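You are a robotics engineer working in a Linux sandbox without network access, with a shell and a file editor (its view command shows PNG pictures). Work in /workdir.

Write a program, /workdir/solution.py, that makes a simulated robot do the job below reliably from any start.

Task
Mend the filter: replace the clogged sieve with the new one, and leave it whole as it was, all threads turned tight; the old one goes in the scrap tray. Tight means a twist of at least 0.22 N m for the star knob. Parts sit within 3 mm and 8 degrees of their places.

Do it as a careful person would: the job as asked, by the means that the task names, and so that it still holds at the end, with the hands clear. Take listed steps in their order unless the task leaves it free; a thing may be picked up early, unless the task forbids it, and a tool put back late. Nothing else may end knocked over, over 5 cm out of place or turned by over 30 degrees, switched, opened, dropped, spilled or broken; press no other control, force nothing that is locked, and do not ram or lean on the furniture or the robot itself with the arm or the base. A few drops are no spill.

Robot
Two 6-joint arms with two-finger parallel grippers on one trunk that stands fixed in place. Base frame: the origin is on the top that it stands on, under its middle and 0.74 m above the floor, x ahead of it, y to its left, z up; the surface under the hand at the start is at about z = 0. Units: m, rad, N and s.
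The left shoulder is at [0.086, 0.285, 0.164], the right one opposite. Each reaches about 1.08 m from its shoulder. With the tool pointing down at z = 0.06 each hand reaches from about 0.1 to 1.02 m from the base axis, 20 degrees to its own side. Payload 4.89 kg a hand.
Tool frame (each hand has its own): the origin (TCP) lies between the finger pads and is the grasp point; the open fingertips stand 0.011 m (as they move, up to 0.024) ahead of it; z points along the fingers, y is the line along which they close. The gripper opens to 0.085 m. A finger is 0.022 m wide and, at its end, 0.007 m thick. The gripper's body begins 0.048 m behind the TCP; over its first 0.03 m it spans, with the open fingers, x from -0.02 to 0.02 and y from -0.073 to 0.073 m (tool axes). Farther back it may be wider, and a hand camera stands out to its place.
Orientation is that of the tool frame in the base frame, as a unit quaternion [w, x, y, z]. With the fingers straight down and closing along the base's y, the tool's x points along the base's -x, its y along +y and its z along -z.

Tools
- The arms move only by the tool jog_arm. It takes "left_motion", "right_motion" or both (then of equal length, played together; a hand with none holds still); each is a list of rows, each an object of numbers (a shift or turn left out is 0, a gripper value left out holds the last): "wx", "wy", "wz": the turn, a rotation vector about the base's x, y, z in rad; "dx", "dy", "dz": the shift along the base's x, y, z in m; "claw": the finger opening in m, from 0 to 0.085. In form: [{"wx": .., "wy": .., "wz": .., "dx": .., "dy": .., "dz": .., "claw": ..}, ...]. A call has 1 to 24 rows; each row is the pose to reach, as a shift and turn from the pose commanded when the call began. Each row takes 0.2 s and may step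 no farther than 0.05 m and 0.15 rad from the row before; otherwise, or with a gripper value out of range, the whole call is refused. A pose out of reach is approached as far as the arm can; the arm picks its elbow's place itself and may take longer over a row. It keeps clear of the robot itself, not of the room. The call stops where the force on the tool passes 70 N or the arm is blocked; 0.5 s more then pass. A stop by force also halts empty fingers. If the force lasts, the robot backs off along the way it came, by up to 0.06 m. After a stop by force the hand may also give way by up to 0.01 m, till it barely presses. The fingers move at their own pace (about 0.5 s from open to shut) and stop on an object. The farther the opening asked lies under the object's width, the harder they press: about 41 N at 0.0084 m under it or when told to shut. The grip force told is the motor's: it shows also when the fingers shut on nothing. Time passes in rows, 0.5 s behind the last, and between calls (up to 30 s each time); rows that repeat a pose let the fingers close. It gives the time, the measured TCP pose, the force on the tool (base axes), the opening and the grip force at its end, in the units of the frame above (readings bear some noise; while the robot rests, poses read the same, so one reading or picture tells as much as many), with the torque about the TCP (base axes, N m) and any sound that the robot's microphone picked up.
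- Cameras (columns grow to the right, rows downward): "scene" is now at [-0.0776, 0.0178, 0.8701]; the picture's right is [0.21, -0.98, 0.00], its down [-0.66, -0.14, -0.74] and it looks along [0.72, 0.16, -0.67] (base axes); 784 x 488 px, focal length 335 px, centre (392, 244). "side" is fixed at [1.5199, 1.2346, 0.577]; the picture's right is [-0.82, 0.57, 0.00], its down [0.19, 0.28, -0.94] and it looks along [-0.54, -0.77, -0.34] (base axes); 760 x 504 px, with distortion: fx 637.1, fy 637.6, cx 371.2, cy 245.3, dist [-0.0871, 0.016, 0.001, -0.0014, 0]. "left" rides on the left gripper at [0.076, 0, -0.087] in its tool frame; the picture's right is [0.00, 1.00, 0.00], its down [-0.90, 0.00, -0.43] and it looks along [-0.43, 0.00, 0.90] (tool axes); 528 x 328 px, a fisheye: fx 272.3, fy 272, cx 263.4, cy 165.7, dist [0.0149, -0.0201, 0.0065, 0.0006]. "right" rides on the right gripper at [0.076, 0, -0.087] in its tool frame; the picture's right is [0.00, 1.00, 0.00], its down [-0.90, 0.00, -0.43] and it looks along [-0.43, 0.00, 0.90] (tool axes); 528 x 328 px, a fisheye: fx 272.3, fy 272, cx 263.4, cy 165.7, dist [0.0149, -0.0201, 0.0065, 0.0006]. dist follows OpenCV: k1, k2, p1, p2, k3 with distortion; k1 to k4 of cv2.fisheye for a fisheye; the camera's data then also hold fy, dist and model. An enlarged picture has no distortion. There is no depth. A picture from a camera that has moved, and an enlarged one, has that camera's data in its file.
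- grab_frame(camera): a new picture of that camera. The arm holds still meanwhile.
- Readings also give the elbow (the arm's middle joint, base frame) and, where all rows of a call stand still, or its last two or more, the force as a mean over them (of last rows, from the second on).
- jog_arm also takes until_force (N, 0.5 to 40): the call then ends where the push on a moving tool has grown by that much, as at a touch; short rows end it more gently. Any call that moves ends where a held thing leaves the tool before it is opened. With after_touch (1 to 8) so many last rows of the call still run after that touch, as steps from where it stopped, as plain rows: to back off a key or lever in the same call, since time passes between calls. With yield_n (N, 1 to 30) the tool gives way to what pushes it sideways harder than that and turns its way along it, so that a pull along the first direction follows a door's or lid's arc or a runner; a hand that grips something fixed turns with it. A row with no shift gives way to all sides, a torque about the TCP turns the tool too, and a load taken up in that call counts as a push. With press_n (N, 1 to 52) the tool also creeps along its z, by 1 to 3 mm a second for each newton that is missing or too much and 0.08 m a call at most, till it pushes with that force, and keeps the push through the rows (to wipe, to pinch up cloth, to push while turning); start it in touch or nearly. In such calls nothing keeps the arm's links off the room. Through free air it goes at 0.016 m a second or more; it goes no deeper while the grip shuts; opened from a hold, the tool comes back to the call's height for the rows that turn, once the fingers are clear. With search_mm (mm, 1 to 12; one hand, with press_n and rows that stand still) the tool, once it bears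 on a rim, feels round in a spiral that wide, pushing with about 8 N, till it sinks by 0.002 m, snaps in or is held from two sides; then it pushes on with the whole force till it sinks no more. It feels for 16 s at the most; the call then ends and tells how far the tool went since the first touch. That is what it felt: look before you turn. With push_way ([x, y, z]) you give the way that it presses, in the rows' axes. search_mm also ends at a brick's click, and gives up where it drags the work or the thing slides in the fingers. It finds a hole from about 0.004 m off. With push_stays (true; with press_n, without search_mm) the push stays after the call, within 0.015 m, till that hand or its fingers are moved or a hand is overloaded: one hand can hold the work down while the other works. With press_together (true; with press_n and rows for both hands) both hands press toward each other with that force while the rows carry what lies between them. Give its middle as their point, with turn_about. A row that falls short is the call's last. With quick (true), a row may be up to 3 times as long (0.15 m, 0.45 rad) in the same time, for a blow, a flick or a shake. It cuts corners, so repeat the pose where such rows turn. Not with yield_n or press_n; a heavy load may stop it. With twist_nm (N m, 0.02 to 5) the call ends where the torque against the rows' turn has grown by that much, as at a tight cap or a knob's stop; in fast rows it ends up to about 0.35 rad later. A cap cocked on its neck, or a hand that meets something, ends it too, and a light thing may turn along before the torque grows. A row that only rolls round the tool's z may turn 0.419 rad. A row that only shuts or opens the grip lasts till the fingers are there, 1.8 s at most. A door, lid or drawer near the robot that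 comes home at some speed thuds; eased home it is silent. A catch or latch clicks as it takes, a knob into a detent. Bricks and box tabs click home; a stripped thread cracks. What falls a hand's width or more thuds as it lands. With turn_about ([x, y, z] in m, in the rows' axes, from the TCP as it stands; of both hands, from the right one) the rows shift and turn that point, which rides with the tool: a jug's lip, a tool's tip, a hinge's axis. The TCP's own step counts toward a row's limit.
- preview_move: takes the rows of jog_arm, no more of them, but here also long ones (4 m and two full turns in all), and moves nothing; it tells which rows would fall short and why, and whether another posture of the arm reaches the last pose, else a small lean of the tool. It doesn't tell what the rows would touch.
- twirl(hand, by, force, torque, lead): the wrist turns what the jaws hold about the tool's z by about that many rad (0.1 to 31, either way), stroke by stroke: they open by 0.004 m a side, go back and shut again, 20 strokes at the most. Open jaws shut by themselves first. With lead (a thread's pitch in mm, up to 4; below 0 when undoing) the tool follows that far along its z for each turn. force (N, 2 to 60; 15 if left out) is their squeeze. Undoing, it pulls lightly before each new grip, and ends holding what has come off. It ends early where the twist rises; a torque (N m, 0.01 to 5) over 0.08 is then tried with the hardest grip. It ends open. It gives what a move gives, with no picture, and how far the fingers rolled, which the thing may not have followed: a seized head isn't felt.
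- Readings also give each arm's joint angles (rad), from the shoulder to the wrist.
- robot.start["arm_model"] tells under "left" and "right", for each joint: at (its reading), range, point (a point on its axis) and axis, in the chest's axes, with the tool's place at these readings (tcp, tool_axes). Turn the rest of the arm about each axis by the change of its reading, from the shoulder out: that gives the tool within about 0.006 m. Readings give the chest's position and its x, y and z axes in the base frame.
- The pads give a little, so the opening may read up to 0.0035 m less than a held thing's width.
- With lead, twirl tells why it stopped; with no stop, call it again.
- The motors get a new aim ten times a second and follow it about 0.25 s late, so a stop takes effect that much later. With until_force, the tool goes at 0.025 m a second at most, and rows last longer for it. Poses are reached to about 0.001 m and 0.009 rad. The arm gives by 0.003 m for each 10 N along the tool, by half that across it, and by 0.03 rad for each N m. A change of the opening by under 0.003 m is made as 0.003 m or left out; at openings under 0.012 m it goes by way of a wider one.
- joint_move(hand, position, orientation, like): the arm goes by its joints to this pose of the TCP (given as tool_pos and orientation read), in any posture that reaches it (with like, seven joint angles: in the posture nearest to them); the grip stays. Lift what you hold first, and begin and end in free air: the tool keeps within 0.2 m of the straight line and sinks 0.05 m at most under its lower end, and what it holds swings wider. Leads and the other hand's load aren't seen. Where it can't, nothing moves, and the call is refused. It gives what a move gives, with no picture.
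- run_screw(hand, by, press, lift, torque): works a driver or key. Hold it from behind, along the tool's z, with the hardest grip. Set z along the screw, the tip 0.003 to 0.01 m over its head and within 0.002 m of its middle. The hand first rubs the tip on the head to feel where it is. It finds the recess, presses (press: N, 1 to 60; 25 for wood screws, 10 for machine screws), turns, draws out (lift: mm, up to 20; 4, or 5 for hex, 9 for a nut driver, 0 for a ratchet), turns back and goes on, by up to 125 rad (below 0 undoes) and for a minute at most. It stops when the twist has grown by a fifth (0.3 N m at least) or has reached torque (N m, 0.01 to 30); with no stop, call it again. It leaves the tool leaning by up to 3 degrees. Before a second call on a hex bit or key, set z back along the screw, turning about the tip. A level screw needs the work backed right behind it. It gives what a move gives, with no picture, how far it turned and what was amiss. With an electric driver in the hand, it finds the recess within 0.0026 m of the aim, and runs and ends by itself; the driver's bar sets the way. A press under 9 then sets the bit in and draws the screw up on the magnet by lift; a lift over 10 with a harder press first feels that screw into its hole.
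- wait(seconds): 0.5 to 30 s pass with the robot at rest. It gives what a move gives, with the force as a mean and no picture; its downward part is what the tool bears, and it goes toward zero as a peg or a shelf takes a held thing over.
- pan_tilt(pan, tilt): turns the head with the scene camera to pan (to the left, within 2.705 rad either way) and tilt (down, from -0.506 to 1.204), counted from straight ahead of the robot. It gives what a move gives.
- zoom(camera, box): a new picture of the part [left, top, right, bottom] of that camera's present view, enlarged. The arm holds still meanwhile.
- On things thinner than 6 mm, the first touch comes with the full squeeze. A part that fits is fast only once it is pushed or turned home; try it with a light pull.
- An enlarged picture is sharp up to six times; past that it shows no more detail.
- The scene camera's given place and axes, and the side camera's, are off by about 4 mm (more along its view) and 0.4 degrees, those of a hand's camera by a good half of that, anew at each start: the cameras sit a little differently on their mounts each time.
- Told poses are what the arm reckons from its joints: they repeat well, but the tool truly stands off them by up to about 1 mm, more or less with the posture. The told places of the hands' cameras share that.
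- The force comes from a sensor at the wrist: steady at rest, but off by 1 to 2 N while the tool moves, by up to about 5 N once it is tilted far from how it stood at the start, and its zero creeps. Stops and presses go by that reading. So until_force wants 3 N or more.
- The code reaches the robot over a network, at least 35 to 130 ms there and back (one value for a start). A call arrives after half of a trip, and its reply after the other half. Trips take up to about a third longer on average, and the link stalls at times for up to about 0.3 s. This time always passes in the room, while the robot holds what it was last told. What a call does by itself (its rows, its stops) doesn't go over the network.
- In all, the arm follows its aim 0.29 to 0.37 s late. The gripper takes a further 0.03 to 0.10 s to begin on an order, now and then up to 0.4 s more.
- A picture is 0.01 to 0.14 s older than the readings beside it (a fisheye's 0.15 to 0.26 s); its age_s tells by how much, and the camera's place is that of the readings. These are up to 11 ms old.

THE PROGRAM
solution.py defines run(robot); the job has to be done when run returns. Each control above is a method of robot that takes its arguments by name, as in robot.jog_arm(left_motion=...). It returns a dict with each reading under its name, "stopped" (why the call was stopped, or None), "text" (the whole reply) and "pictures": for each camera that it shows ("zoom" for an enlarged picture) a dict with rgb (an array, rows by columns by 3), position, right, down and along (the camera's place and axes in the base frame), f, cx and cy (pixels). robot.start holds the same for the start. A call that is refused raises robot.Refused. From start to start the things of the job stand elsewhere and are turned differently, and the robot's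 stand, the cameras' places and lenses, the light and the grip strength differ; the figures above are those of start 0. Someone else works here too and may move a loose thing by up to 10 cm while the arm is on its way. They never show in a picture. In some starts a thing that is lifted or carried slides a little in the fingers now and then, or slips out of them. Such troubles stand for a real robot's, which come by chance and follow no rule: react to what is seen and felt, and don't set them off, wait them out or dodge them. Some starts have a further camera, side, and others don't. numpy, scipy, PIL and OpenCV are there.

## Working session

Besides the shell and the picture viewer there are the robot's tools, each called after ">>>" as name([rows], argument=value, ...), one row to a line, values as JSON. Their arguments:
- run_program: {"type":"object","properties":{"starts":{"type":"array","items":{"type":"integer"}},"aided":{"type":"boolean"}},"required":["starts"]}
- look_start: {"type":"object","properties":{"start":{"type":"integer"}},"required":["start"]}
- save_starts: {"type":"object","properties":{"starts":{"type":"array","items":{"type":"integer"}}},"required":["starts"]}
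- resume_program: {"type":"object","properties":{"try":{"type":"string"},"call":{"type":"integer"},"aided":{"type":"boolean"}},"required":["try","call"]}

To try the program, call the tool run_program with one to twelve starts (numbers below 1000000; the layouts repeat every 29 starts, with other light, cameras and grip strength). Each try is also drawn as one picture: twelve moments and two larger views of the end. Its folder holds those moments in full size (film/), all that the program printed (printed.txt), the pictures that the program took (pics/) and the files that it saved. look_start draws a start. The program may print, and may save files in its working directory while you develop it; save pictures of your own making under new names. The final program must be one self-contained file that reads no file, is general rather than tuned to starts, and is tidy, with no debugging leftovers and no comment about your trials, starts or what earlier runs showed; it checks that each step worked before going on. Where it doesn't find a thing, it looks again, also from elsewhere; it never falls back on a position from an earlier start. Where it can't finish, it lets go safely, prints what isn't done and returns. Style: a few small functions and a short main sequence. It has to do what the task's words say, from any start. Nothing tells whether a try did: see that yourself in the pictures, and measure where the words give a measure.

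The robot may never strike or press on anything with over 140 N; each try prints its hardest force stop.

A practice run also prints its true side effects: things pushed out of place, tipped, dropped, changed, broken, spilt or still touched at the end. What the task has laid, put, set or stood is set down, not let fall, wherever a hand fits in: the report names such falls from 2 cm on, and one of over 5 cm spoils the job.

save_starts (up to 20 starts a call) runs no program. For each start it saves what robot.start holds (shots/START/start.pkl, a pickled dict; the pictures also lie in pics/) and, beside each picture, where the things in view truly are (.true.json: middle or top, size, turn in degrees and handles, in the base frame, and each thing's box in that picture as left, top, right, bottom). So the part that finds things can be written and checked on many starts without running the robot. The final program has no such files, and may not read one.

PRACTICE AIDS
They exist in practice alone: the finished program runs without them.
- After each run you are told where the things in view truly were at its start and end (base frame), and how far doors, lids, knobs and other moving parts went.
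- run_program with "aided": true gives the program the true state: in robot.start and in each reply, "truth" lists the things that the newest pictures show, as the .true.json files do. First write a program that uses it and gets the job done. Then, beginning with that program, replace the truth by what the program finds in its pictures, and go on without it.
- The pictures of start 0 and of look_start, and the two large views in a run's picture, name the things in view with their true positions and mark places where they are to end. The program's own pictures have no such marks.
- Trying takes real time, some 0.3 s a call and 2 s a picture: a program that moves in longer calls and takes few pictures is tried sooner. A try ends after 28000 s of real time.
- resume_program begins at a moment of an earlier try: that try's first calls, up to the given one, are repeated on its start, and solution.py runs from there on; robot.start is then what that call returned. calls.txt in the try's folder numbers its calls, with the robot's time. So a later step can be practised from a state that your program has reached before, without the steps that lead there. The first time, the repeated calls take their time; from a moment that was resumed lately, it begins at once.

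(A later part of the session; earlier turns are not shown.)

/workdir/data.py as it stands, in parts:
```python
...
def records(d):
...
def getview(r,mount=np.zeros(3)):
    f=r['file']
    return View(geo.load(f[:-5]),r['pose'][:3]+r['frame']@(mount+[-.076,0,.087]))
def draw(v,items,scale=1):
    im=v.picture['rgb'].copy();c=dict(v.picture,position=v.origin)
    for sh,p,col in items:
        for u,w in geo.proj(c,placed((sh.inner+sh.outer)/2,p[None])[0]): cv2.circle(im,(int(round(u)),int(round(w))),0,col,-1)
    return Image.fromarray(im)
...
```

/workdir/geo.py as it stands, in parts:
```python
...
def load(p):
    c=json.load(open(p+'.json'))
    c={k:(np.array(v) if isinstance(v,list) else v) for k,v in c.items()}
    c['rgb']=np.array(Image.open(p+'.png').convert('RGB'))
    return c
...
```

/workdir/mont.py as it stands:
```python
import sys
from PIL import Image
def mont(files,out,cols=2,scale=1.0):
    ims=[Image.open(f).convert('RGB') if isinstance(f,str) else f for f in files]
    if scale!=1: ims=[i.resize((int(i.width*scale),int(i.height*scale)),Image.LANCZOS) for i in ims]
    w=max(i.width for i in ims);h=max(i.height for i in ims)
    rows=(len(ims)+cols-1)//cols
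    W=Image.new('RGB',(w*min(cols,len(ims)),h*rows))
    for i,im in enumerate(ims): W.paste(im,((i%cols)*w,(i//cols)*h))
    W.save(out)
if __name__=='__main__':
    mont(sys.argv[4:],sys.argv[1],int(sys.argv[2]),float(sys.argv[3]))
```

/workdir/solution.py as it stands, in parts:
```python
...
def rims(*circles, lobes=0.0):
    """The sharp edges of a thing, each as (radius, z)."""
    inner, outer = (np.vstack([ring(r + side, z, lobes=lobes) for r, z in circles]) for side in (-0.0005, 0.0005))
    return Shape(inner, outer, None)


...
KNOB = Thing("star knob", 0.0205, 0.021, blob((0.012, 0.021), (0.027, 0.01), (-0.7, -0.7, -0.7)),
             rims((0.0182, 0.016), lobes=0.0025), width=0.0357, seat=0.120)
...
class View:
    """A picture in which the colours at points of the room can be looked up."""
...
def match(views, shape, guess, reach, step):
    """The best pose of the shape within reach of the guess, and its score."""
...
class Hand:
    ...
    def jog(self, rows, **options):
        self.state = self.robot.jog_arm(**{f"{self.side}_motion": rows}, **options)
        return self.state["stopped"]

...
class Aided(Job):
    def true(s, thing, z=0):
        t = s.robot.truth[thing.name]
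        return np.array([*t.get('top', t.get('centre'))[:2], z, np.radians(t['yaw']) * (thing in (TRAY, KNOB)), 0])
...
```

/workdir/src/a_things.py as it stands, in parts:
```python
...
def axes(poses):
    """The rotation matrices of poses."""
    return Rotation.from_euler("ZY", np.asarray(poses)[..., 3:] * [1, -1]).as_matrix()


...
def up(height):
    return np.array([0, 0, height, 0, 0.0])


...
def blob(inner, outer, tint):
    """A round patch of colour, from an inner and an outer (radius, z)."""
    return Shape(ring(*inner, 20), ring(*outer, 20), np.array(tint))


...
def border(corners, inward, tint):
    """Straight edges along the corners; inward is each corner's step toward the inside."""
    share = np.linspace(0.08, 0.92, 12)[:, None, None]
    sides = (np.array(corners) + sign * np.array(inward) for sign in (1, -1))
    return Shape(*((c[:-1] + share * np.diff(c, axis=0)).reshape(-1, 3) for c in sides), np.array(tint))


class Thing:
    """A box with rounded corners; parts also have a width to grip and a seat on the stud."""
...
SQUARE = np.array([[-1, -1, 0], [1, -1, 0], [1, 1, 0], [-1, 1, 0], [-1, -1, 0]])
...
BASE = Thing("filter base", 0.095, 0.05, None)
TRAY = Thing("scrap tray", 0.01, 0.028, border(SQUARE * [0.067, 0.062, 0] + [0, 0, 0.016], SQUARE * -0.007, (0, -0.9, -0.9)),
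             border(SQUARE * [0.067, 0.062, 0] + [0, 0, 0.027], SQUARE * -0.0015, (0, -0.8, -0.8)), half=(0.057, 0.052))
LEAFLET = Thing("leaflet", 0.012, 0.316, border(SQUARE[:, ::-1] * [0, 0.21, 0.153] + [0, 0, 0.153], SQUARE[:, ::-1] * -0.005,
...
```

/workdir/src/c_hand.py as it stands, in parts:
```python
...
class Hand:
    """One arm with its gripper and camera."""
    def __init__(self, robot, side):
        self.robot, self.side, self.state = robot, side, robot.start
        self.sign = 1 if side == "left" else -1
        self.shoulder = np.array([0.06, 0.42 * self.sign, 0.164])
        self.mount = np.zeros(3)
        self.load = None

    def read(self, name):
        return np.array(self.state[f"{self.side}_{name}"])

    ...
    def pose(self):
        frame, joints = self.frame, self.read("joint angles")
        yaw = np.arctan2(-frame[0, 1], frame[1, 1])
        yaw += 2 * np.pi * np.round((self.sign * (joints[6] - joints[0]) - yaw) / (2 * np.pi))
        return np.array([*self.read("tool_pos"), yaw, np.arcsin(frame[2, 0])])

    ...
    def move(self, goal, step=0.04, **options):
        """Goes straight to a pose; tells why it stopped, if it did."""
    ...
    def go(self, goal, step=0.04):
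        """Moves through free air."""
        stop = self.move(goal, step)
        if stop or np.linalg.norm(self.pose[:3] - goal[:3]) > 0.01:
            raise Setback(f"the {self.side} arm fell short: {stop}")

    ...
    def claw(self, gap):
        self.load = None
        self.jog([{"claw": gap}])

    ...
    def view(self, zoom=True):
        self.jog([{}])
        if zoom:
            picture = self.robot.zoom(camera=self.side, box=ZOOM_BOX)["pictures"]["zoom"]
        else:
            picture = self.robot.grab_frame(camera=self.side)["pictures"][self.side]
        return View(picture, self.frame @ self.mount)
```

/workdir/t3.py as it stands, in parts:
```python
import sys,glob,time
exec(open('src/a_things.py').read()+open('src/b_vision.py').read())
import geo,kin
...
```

View /workdir/view/m1.png

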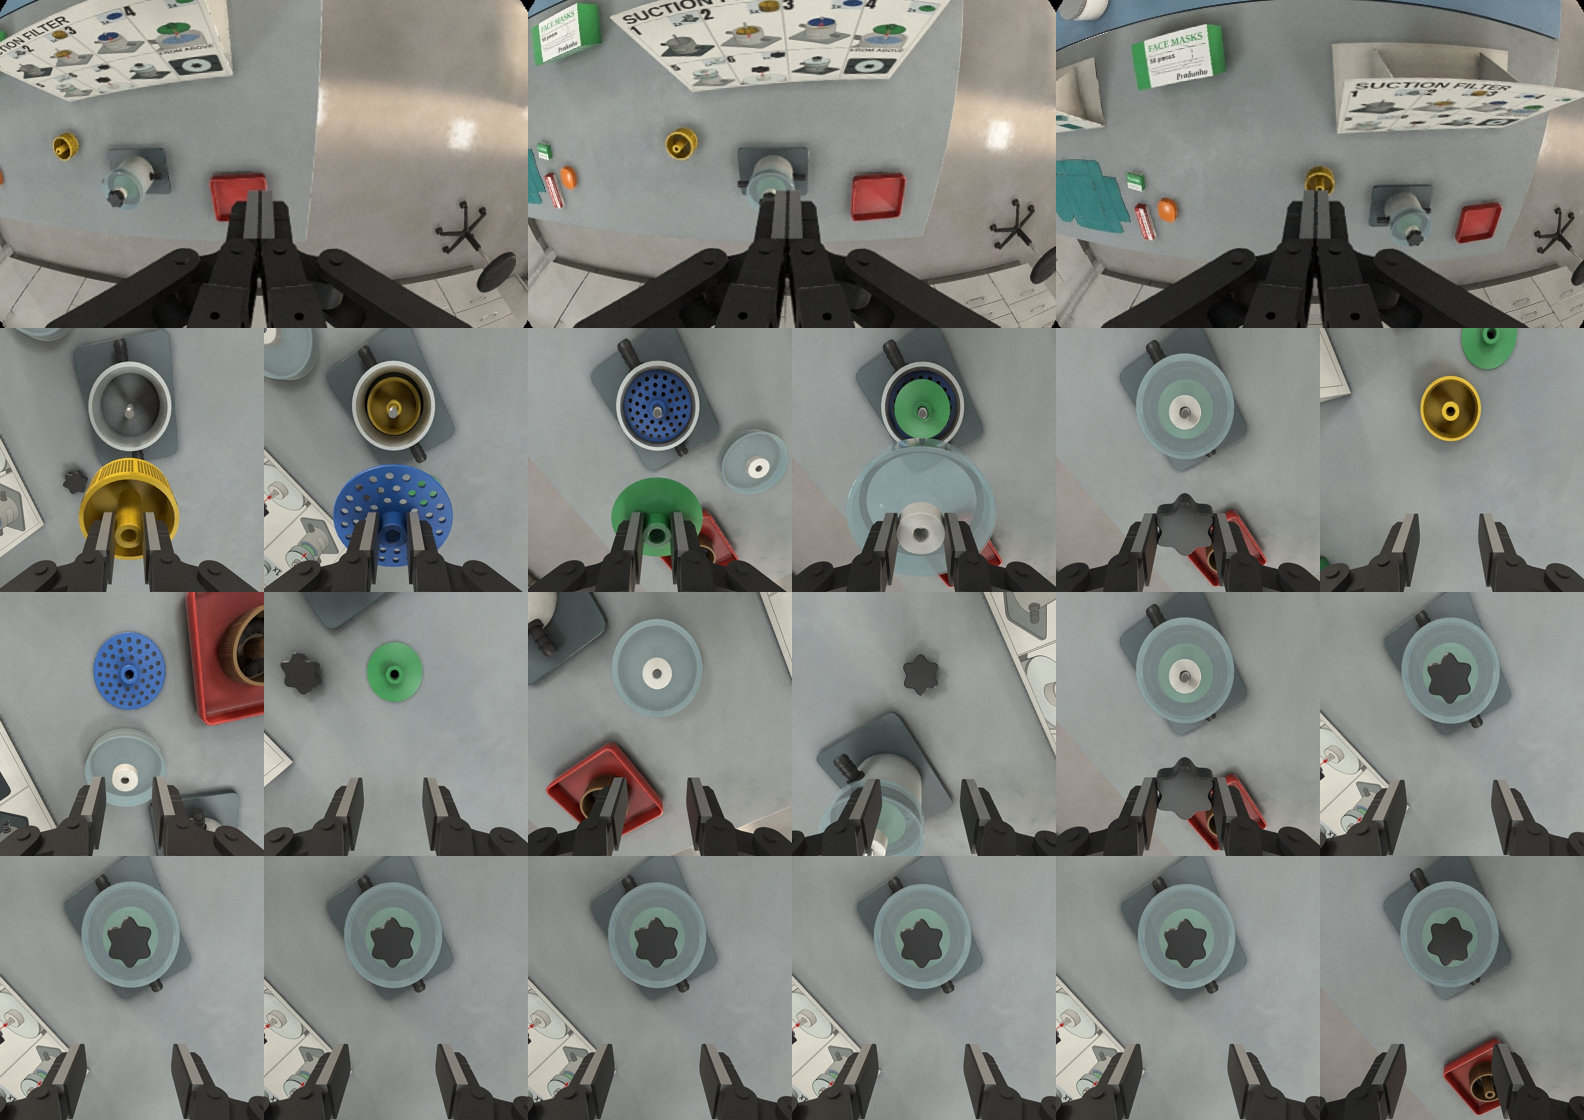

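```bash
cd /workdir && python3 - <<'E'
import re
p='src/a_things.py';s=open(p).read()
s=s.replace('''TRAY = Thing("scrap tray", 0.01, 0.028, border(SQUARE * [0.067, 0.062, 0] + [0, 0, 0.016], SQUARE * -0.007, (0, -0.9, -0.9)),
             border(SQUARE * [0.067, 0.062, 0] + [0, 0, 0.027], SQUARE * -0.0015, (0, -0.8, -0.8)), half=(0.057, 0.052))''',
'''TRAY = Thing("scrap tray", 0.01, 0.028, blob((0.048, 0.015), (0.098, 0.01), (0, -1, -1)),
             border(SQUARE * [0.0635, 0.0585, 0] + [0, 0, 0.027], SQUARE * -0.002, (0, -0.9, -0.9)), half=(0.057, 0.052))''')
open(p,'w').write(s)
p='src/c_hand.py';s=open(p).read()
s=s.replace("self.mount = np.zeros(3)","self.mount = np.array([-0.076, 0, 0.087])").replace("View(picture, self.frame @ self.mount)","View(picture, self.pose[:3] + self.frame @ self.mount)")
open(p,'w').write(s)
E
cat > src/x1.py <<'E'
def run(robot):
    np.set_printoptions(precision=4, suppress=True, linewidth=200)
    h=Hand(robot,'left');top=np.array([.859,.21,.066])
    h.claw(.028)
    for lean in (.3,.4,.5,-.4,-.5):
        p=np.array([*top,-1.57,lean]);p[:3]+=axes(p)[:,2]*.006
        h.go(p+up(.12));st=h.move(p-up(.006),.005,until_force=3)
        print(lean,'stop' if st else 'free','TCP behind top',((h.pose[:3]-top)@axes(p)).round(4),h.read('ft_force'),h.read('moment'))
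        h.view();h.go(p+up(.12))
    print([ (t['name'],t['centre']) for t in robot.grab_frame(camera='left')['truth'] if 'filter' in t['name']])
E
cat src/{a_things,b_vision,c_hand,d_bench,x1}.py > solution.py
python3 - <<'E'
import glob,json,collections
c=collections.Counter()
for s in range(29):
    seen={}
    for f in glob.glob(f'/workdir/shots/{s}/pics/*.true.json'):
        j=json.load(open(f))
        for t in (j if isinstance(j,list) else j.get('things',j)):
            seen[t['name']]=t
    for n in ('star knob','filter lid','splash baffle','coarse strainer','clogged sieve'):
        if n in seen: c[n,seen[n]['centre'][2],tuple(seen[n]['size'])]+=1
print(c)
E
```

```text
Counter({('star knob', 0.131, (0.041, 0.036, 0.021)): 29, ('filter lid', 0.099, (0.098, 0.098, 0.042)): 29, ('splash baffle', 0.093, (0.06, 0.06, 0.018)): 29, ('coarse strainer', 0.075, (0.078, 0.078, 0.018)): 26})
```

>>> resume_program(try="011_start0", call=130, aided=true)

```text
start 0: the program ran to its end; ended at 454 s after 32 calls; force stops 0; side effects: none; picture: runs/012_start0/film.png
truly, at the start (base frame, m): new sieve middle [0.781, 0.002, 0.026], turned 71.0 degrees; coarse strainer middle [0.86, 0.21, 0.075], turned 90.0 degrees; splash baffle middle [0.86, 0.21, 0.093], turned 90.0 degrees; filter lid middle [0.86, 0.21, 0.099], turned 90.0 degrees; star knob middle [0.86, 0.21, 0.131], turned 90.0 degrees; scrap tray top [0.926, 0.465, 0.004], turned 94.0 degrees; leaflet middle [0.557, 0.242, 0.133], turned 94.0 degrees; mask box middle [0.48, -0.29, 0.04], turned 94.0 degrees; suction filter middle [0.86, 0.21, 0.067], turned 90.0 degrees
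truly, at the end (base frame, m): new sieve middle [0.781, 0.002, 0.026], turned 71.0 degrees; coarse strainer middle [0.799, 0.462, 0.009], turned 90.0 degrees; splash baffle middle [0.835, 0.066, 0.009], turned 90.0 degrees; filter lid middle [0.775, 0.353, 0.021], turned 90.0 degrees; star knob middle [0.752, 0.114, 0.011], turned 120.0 degrees; clogged sieve middle [0.859, 0.21, 0.04], turned 90.0 degrees; scrap tray top [0.926, 0.465, 0.004], turned 94.0 degrees; suction filter middle [0.859, 0.21, 0.067], turned 90.0 degrees; leaflet middle [0.557, 0.242, 0.133], turned 94.0 degrees; scrap tray middle [0.926, 0.465, 0.014], turned 94.0 degrees; mask box middle [0.48, -0.29, 0.04], turned 94.0 degrees; pumice tub middle [0.286, -0.56, 0.05], turned -70.0 degrees
0.3 stop TCP behind top [-0.0007  0.0003  0.0016] [0.4 0.1 2. ] [ 0.09  0.03 -0.02]
0.4 stop TCP behind top [-0.0011  0.0001  0.0039] [-0.4 -0.2  2.5] [0.18 0.01 0.01]
0.5 stop TCP behind top [-0.0003 -0.0001  0.0051] [-0.2  0.3  3.3] [ 0.22 -0.02  0.03]
-0.4 stop TCP behind top [ 0.0015 -0.0004  0.004 ] [ 0.5 -1.3 -1.6] [ 0.18  0.06 -0.01]
-0.5 stop TCP behind top [ 0.0003 -0.      0.0054] [ 0.  -1.5 -1.7] [ 0.23 -0.01 -0.04]
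[('filter lid', [0.775, 0.353, 0.021]), ('suction filter', [0.859, 0.21, 0.067])]
```

```bash
cd /workdir && ls runs/012_start0/pics runs/012_start0/film | head -50; tail -34 runs/012_start0/calls.txt | cut -c1-200; python3 mont.py view/m1.png 3 0.7 $(ls runs/012_start0/pics/*zoom*.png | tail -5)
```

```text
runs/012_start0/film:
00_0s.png
01_12s.png
02_23s.png
03_37s.png
04_117s.png
05_197s.png
06_277s.png
07_310s.png
08_344s.png
09_383s.png
10_426s.png
11_454s.png

runs/012_start0/pics:
156_zoom.json
156_zoom.png
162_zoom.json
162_zoom.png
169_zoom.json
169_zoom.png
175_zoom.json
175_zoom.png
182_zoom.json
182_zoom.png
184_left.json
184_left.png
129 395.2 s jog_arm
130 396.2 s jog_arm
131 397.4 s jog_arm
132 399.0 s jog_arm
133 404.6 s jog_arm
134 406.2 s jog_arm
135 407.2 s jog_arm
136 407.4 s zoom
137 409.0 s jog_arm
138 410.0 s jog_arm
139 415.6 s jog_arm
140 416.9 s jog_arm
141 417.9 s jog_arm
142 418.1 s zoom
143 419.6 s jog_arm
144 420.6 s jog_arm
145 426.2 s jog_arm
146 427.4 s jog_arm
147 428.4 s jog_arm
148 428.6 s zoom
149 430.2 s jog_arm
150 432.8 s jog_arm
151 438.4 s jog_arm
152 439.8 s jog_arm
153 440.7 s jog_arm
154 440.9 s zoom
155 442.5 s jog_arm
156 443.4 s jog_arm
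157 449.0 s jog_arm
158 450.3 s jog_arm
159 451.3 s jog_arm
160 451.6 s zoom
161 453.5 s jog_arm
162 453.6 s grab_frame
```

View /workdir/view/m1.png

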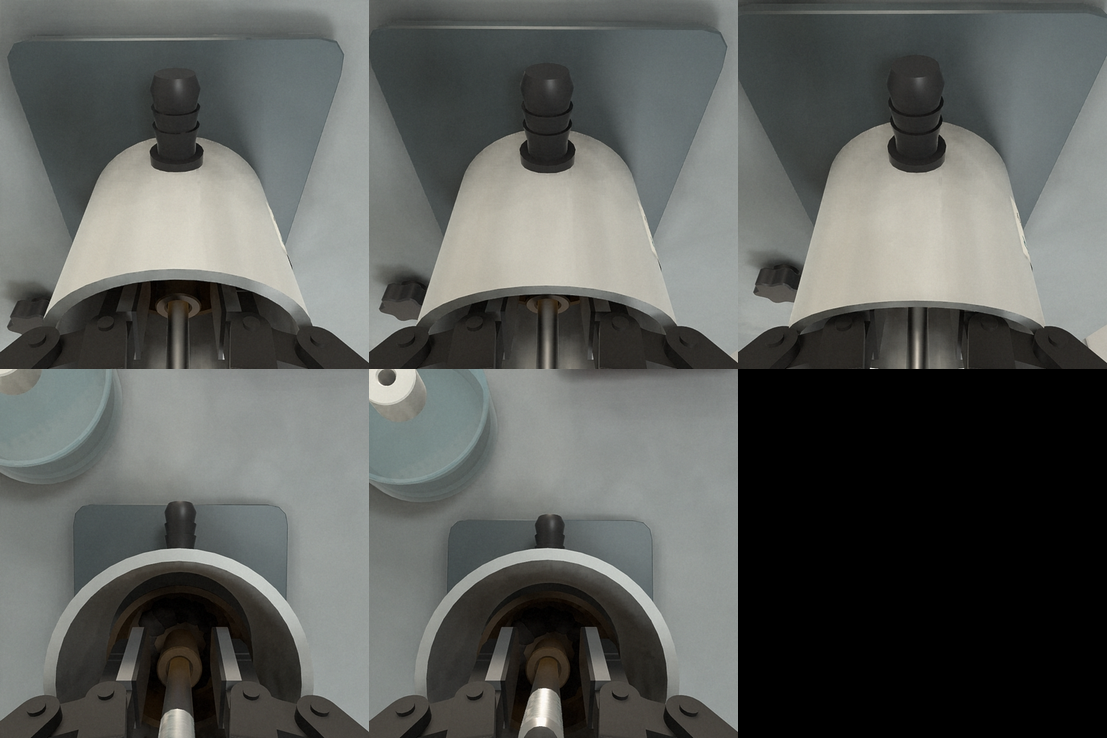

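```bash
cd /workdir && cat > src/x1.py <<'E'
def run(robot):
    np.set_printoptions(precision=4, suppress=True, linewidth=200)
    h=Hand(robot,'left');base=np.array([.8592,.21,.0368,1.047,0])
    def tr(): return [(t['name'][:4],t['centre'],t.get('tilt')) for t in robot.grab_frame(camera='left')['truth'] if 'knob' in t['name'] or 'suction' in t['name']]
    for off in ((0,0),(.0015,0),(0,.0025),(-.0025,-.0025),(.005,0),(0,.008)):
        p=base+[*off,0,0,0]
        h.go(p+up(.15));h.move(p+up(.138),.005,until_force=4);st=h.move(p+up(.124),.0015,until_force=3)
        print(off,'foot',(h.pose-base)[:3],h.read('ft_force'),bool(st))
        t=h.state['t'];st=h.jog([{}],press_n=6,search_mm=4)
        print('   ->',(h.pose-base)[:3],h.read('ft_force'),round(h.state['t']-t,1),st,{a:b for a,b in h.state.items() if not a.startswith(('left_','right_','chest','head')) and a not in('t','text','pictures','truth','stopped') and 'allow' not in a})
        print('   ',tr())
        h.go(h.pose+up(.02))
E
cat src/{a_things,b_vision,c_hand,d_bench,x1}.py > solution.py
cat > t10.py <<'E'
from data import *
M=pickle.load(open('mounts.pkl','rb'))
H=[r for d in sorted(glob.glob('runs/011_*')) for r in records(d) if r['kind']=='held' and r['th'] is KNOB]
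ims=[]
for zb in (.004,.006,.008,.010,.012):
    sh=rims((.0175,.020),(.0175,zb),lobes=.0024);out=[]
    for r in H:
        v=getview(r,M[r['dir']]);g=np.array([*(r['pose'][:3]-[0,0,KNOB.height+.016]),r['pose'][3],0])
        q,t=match([v],sh,g,.004,.009,.05);out.append([*((q-r['T'])[:3]@r['frame']*1000),t])
        if zb==.008: ims.append(draw(v,[(sh,np.r_[r['T'][:3],r['pose'][3],0],(255,0,0)),(sh,q,(0,255,0))]).crop((150,290,378,490)))
    print(zb,*np.array(out))
mont(ims,'view/m1.png',3,2)
E
python3 t10.py
```

```text
0.004 [ 5.36 -0.85 -3.87  0.6 ] [ 5.14 -0.63 -2.07  0.56] [ 4.72  1.22 -3.28  0.6 ] [ 5.11  0.01 -3.26  0.59] [ 5.97  0.39 -3.83  0.65]
0.006 [ 2.24 -1.24 -0.37  0.58] [ 3.16 -0.35 -0.15  0.54] [ 2.06  0.58 -0.65  0.58] [ 3.27  0.05 -1.51  0.59] [ 3.3  -0.24 -1.2   0.6 ]
0.008 [ 0.17 -0.83  2.07  0.64] [ 0.61 -0.81  2.13  0.57] [-0.54  0.89  2.15  0.62] [ 0.69 -0.04  0.77  0.62] [0.62 0.24 1.77 0.63]
0.01 [-0.93 -0.86  3.3   0.63] [-1.04 -0.75  4.23  0.57] [-1.37  0.91  3.2   0.62] [-0.58  0.24  2.35  0.61] [-0.42  0.46  3.    0.62]
0.012 [ 5.63 -1.    3.83  0.58] [ 5.76 -0.44  4.93  0.61] [5.32 1.27 3.89 0.66] [-3.75  0.82  5.68  0.59] [-3.12  0.42  5.45  0.6 ]
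```

>>> resume_program(try="011_start0", call=259, aided=true)

```text
start 0: the program ran to its end; ended at 715 s after 36 calls; force stops 0; side effects: wj sieve old was dropped, not set down; picture: runs/013_start0/film.png
truly, at the start (base frame, m): new sieve middle [0.781, 0.002, 0.026], turned 71.0 degrees; coarse strainer middle [0.86, 0.21, 0.075], turned 90.0 degrees; splash baffle middle [0.86, 0.21, 0.093], turned 90.0 degrees; filter lid middle [0.86, 0.21, 0.099], turned 90.0 degrees; star knob middle [0.86, 0.21, 0.131], turned 90.0 degrees; scrap tray top [0.926, 0.465, 0.004], turned 94.0 degrees; leaflet middle [0.557, 0.242, 0.133], turned 94.0 degrees; mask box middle [0.48, -0.29, 0.04], turned 94.0 degrees; suction filter middle [0.86, 0.21, 0.067], turned 90.0 degrees
truly, at the end (base frame, m): new sieve middle [0.859, 0.21, 0.04], turned 69.0 degrees; coarse strainer middle [0.799, 0.462, 0.009], turned 90.0 degrees; splash baffle middle [0.835, 0.066, 0.009], turned 90.0 degrees; filter lid middle [0.774, 0.353, 0.021], turned 90.0 degrees; star knob middle [0.752, 0.114, 0.011], turned 120.0 degrees; clogged sieve middle [0.876, 0.356, 0.026], turned 48.0 degrees; scrap tray top [0.926, 0.465, 0.004], turned 93.0 degrees; suction filter middle [0.859, 0.21, 0.067], turned 90.0 degrees; leaflet middle [0.557, 0.242, 0.133], turned 94.0 degrees; scrap tray middle [0.926, 0.465, 0.014], turned 93.0 degrees; mask box middle [0.48, -0.29, 0.04], turned 94.0 degrees; pumice tub middle [0.286, -0.56, 0.05], turned -70.0 degrees
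(0, 0) foot [ 0.0004 -0.0007  0.1239] [ 0.  -0.1  0.2] False
   -> [0.0005 0.0038 0.121 ] [-1.3 -1.8  5.9] 17.6 None {'the left tool went since the first touch': [0.0002, 0.0046, 0.0]}
    [('star', [0.752, 0.114, 0.011], 0), ('suct', [0.859, 0.21, 0.067], 0)]
(0.0015, 0) foot [ 0.0023 -0.0006  0.1237] [ 0.1 -0.6  0.4] False
   -> [ 0.0015 -0.0002  0.1208] [-1.7 -2.5  5.1] 17.5 None {'the left tool went since the first touch': [-0.0007, 0.0003, 0.0]}
    [('star', [0.752, 0.114, 0.011], 0), ('suct', [0.859, 0.21, 0.067], 0)]
(0, 0.0025) foot [-0.0002  0.0026  0.1236] [ 0.8 -1.1  0.2] False
   -> [-0.0014  0.0014  0.1209] [ 2.4 -2.4  4.3] 17.7 None {'the left tool went since the first touch': [-0.0011, -0.001, 0.0]}
    [('star', [0.752, 0.114, 0.011], 0), ('suct', [0.859, 0.21, 0.067], 0)]
(-0.0025, -0.0025) foot [-0.0025 -0.003   0.1242] [ 0.1 -0.8  0.4] False
   -> [-0.005   0.0009  0.121 ] [-1.1 -1.4  6.6] 17.8 None {'the left tool went since the first touch': [-0.0028, 0.0039, 0.0]}
    [('star', [0.752, 0.114, 0.011], 0), ('suct', [0.859, 0.21, 0.067], 0)]
(0.005, 0) foot [0.0044 0.0004 0.1238] [ 0.  -0.7  0. ] False
   -> [ 0.0083 -0.0046  0.1152] [ 0.1 -0.3  1.3] 9.9 stopped in row 1 (left hand): it sank and bears again, or is held from two sides; the commanded pose is now the measured one {'the left tool went since the first touch': [0.0038, -0.005, -0.0058], 'stopped in row 1 (left hand)': 'it sank and bears again, or is held from two sides; the commanded pose is now the measured one'}
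    [('star', [0.752, 0.114, 0.011], 0), ('suct', [0.859, 0.21, 0.067], 0)]
(0, 0.008) foot [0.0007 0.008  0.1241] [ 0. -1.  0.] False
   -> [-0.0059  0.0111  0.1152] [-0.2 -0.9  0.3] 13.6 stopped in row 1 (left hand): it sank and bears again, or is held from two sides; the commanded pose is now the measured one {'the left tool went since the first touch': [-0.0063, 0.0026, -0.0058], 'stopped in row 1 (left hand)': 'it sank and bears again, or is held from two sides; the commanded pose is now the measured one'}
    [('star', [0.752, 0.114, 0.011], 0), ('suct', [0.859, 0.21, 0.067], 0)]
```

View /workdir/view/m1.png

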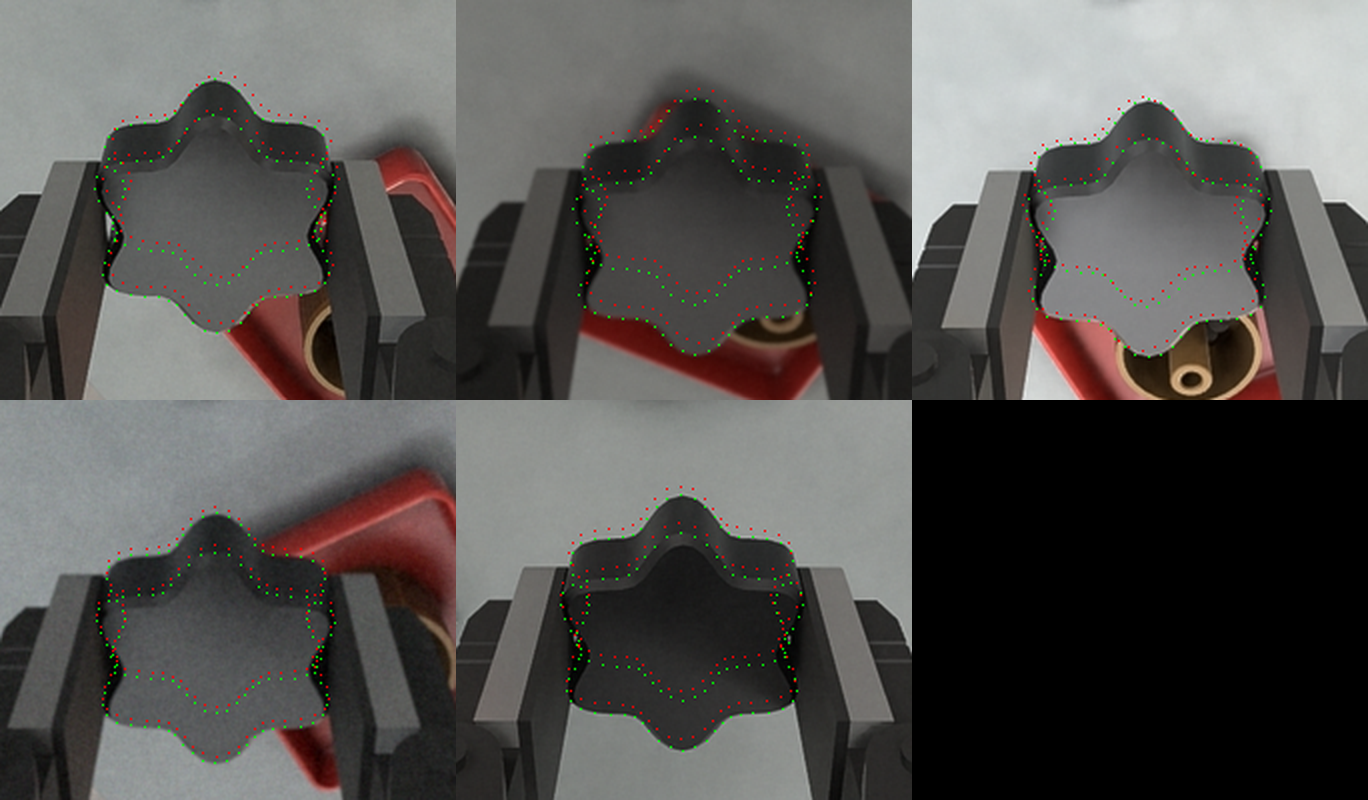

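```bash
cd /workdir && ls runs/013_start0 runs/013_start0/film; sed -n 136,150p runs/013_start0/calls.txt; echo; sed -n 136,150p runs/011_start0/calls.txt
cat > t10.py <<'E'
from data import *
M=pickle.load(open('mounts.pkl','rb'))
R=[r for d in sorted(glob.glob('runs/011_*')) for r in records(d) if r['th'] is KNOB and r['side']=='left']
for sh in (KNOB.fine,rims((.0175,.021),(.0175,.0105),lobes=.0024),rims((.0175,.0205),(.0175,.0105),lobes=.0024),rims((.0175,.021),(.0175,.011),lobes=.0024)):
    H=[];T=[]
    for r in R:
        v=getview(r,M[r['dir']])
        if r['kind']=='held':
            g=np.array([*(r['pose'][:3]-[0,0,KNOB.height+.016]),r['pose'][3],0])
            q,t=match([v],sh,g,.004,.009,.05);H.append([*((q-r['T'])[:3]@r['frame']*1000),t])
        elif r['pose'][2]<.255:
            q,t=match([v],sh,r['T']+[.002,.001,0,.3,0],.004,0,.53);q2,t2=match([v],sh,q,.001,.008,.05)
            e=q-r['T'];T.append([*(e[:3]@r['frame']*1000)[:2],((e[3]+np.pi/6)%(np.pi/3)-np.pi/6)*57,t,(q2-r['T'])[2]*1000,t2])
    for A in(H,T):A=np.array(A);print(len(A),A.min(0),A.max(0),A.mean(0))
E
python3 t10.py
```

```text
runs/013_start0:
calls.txt
film
film.png
pics
printed.txt
solution.py

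runs/013_start0/film:
00_395s.png
01_416s.png
02_439s.png
03_464s.png
04_491s.png
05_517s.png
06_546s.png
07_575s.png
08_605s.png
09_653s.png
10_694s.png
11_715s.png
136 401.7 s jog_arm
137 406.4 s jog_arm
138 407.6 s jog_arm
139 411.2 s jog_arm
140 413.5 s jog_arm
141 414.7 s jog_arm
142 416.1 s jog_arm
143 417.1 s jog_arm
144 417.2 s zoom
145 418.5 s jog_arm
146 421.1 s jog_arm
147 423.7 s jog_arm
148 425.1 s jog_arm
149 426.2 s jog_arm
150 428.9 s jog_arm

136 401.7 s jog_arm
137 406.4 s jog_arm
138 407.6 s jog_arm
139 411.2 s jog_arm
140 413.5 s jog_arm
141 414.7 s jog_arm
142 416.1 s jog_arm
143 417.1 s jog_arm
144 417.2 s zoom
145 418.7 s jog_arm
146 421.3 s jog_arm
147 423.3 s jog_arm
148 424.5 s jog_arm
149 425.6 s jog_arm
150 428.5 s jog_arm
5 [ 0.23 -0.92 -5.06  0.71] [6.91 1.13 2.65 0.82] [1.63 0.01 0.27 0.74]
52 [-0.54 -0.82 -0.42  0.7  -1.75  0.71] [2.39 0.83 0.67 0.89 1.57 0.89] [0.33 0.04 0.11 0.84 0.24 0.84]
5 [-1.13 -0.77  1.37  0.57] [-0.19  0.85  3.    0.64] [-0.62 -0.    1.99  0.62]
52 [-0.51 -0.82 -1.24  0.61  0.7   0.64] [2.44 0.99 1.22 0.77 6.65 0.8 ] [0.4  0.06 0.16 0.73 2.63 0.74]
5 [-0.92 -0.86  2.    0.57] [5.36 1.19 7.2  0.65] [1.71 0.1  3.95 0.62]
52 [-0.51 -0.77 -1.24  0.61  0.7   0.65] [2.44 0.99 1.49 0.77 6.65 0.8 ] [0.42 0.07 0.21 0.73 3.19 0.75]
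5 [-1.   -0.9   1.3   0.57] [5.36 1.19 4.77 0.65] [0.46 0.05 2.76 0.62]
52 [-0.57 -0.77 -1.24  0.61  0.17  0.65] [2.47 0.99 1.22 0.78 6.3  0.8 ] [0.42 0.06 0.19 0.73 2.44 0.75]
```

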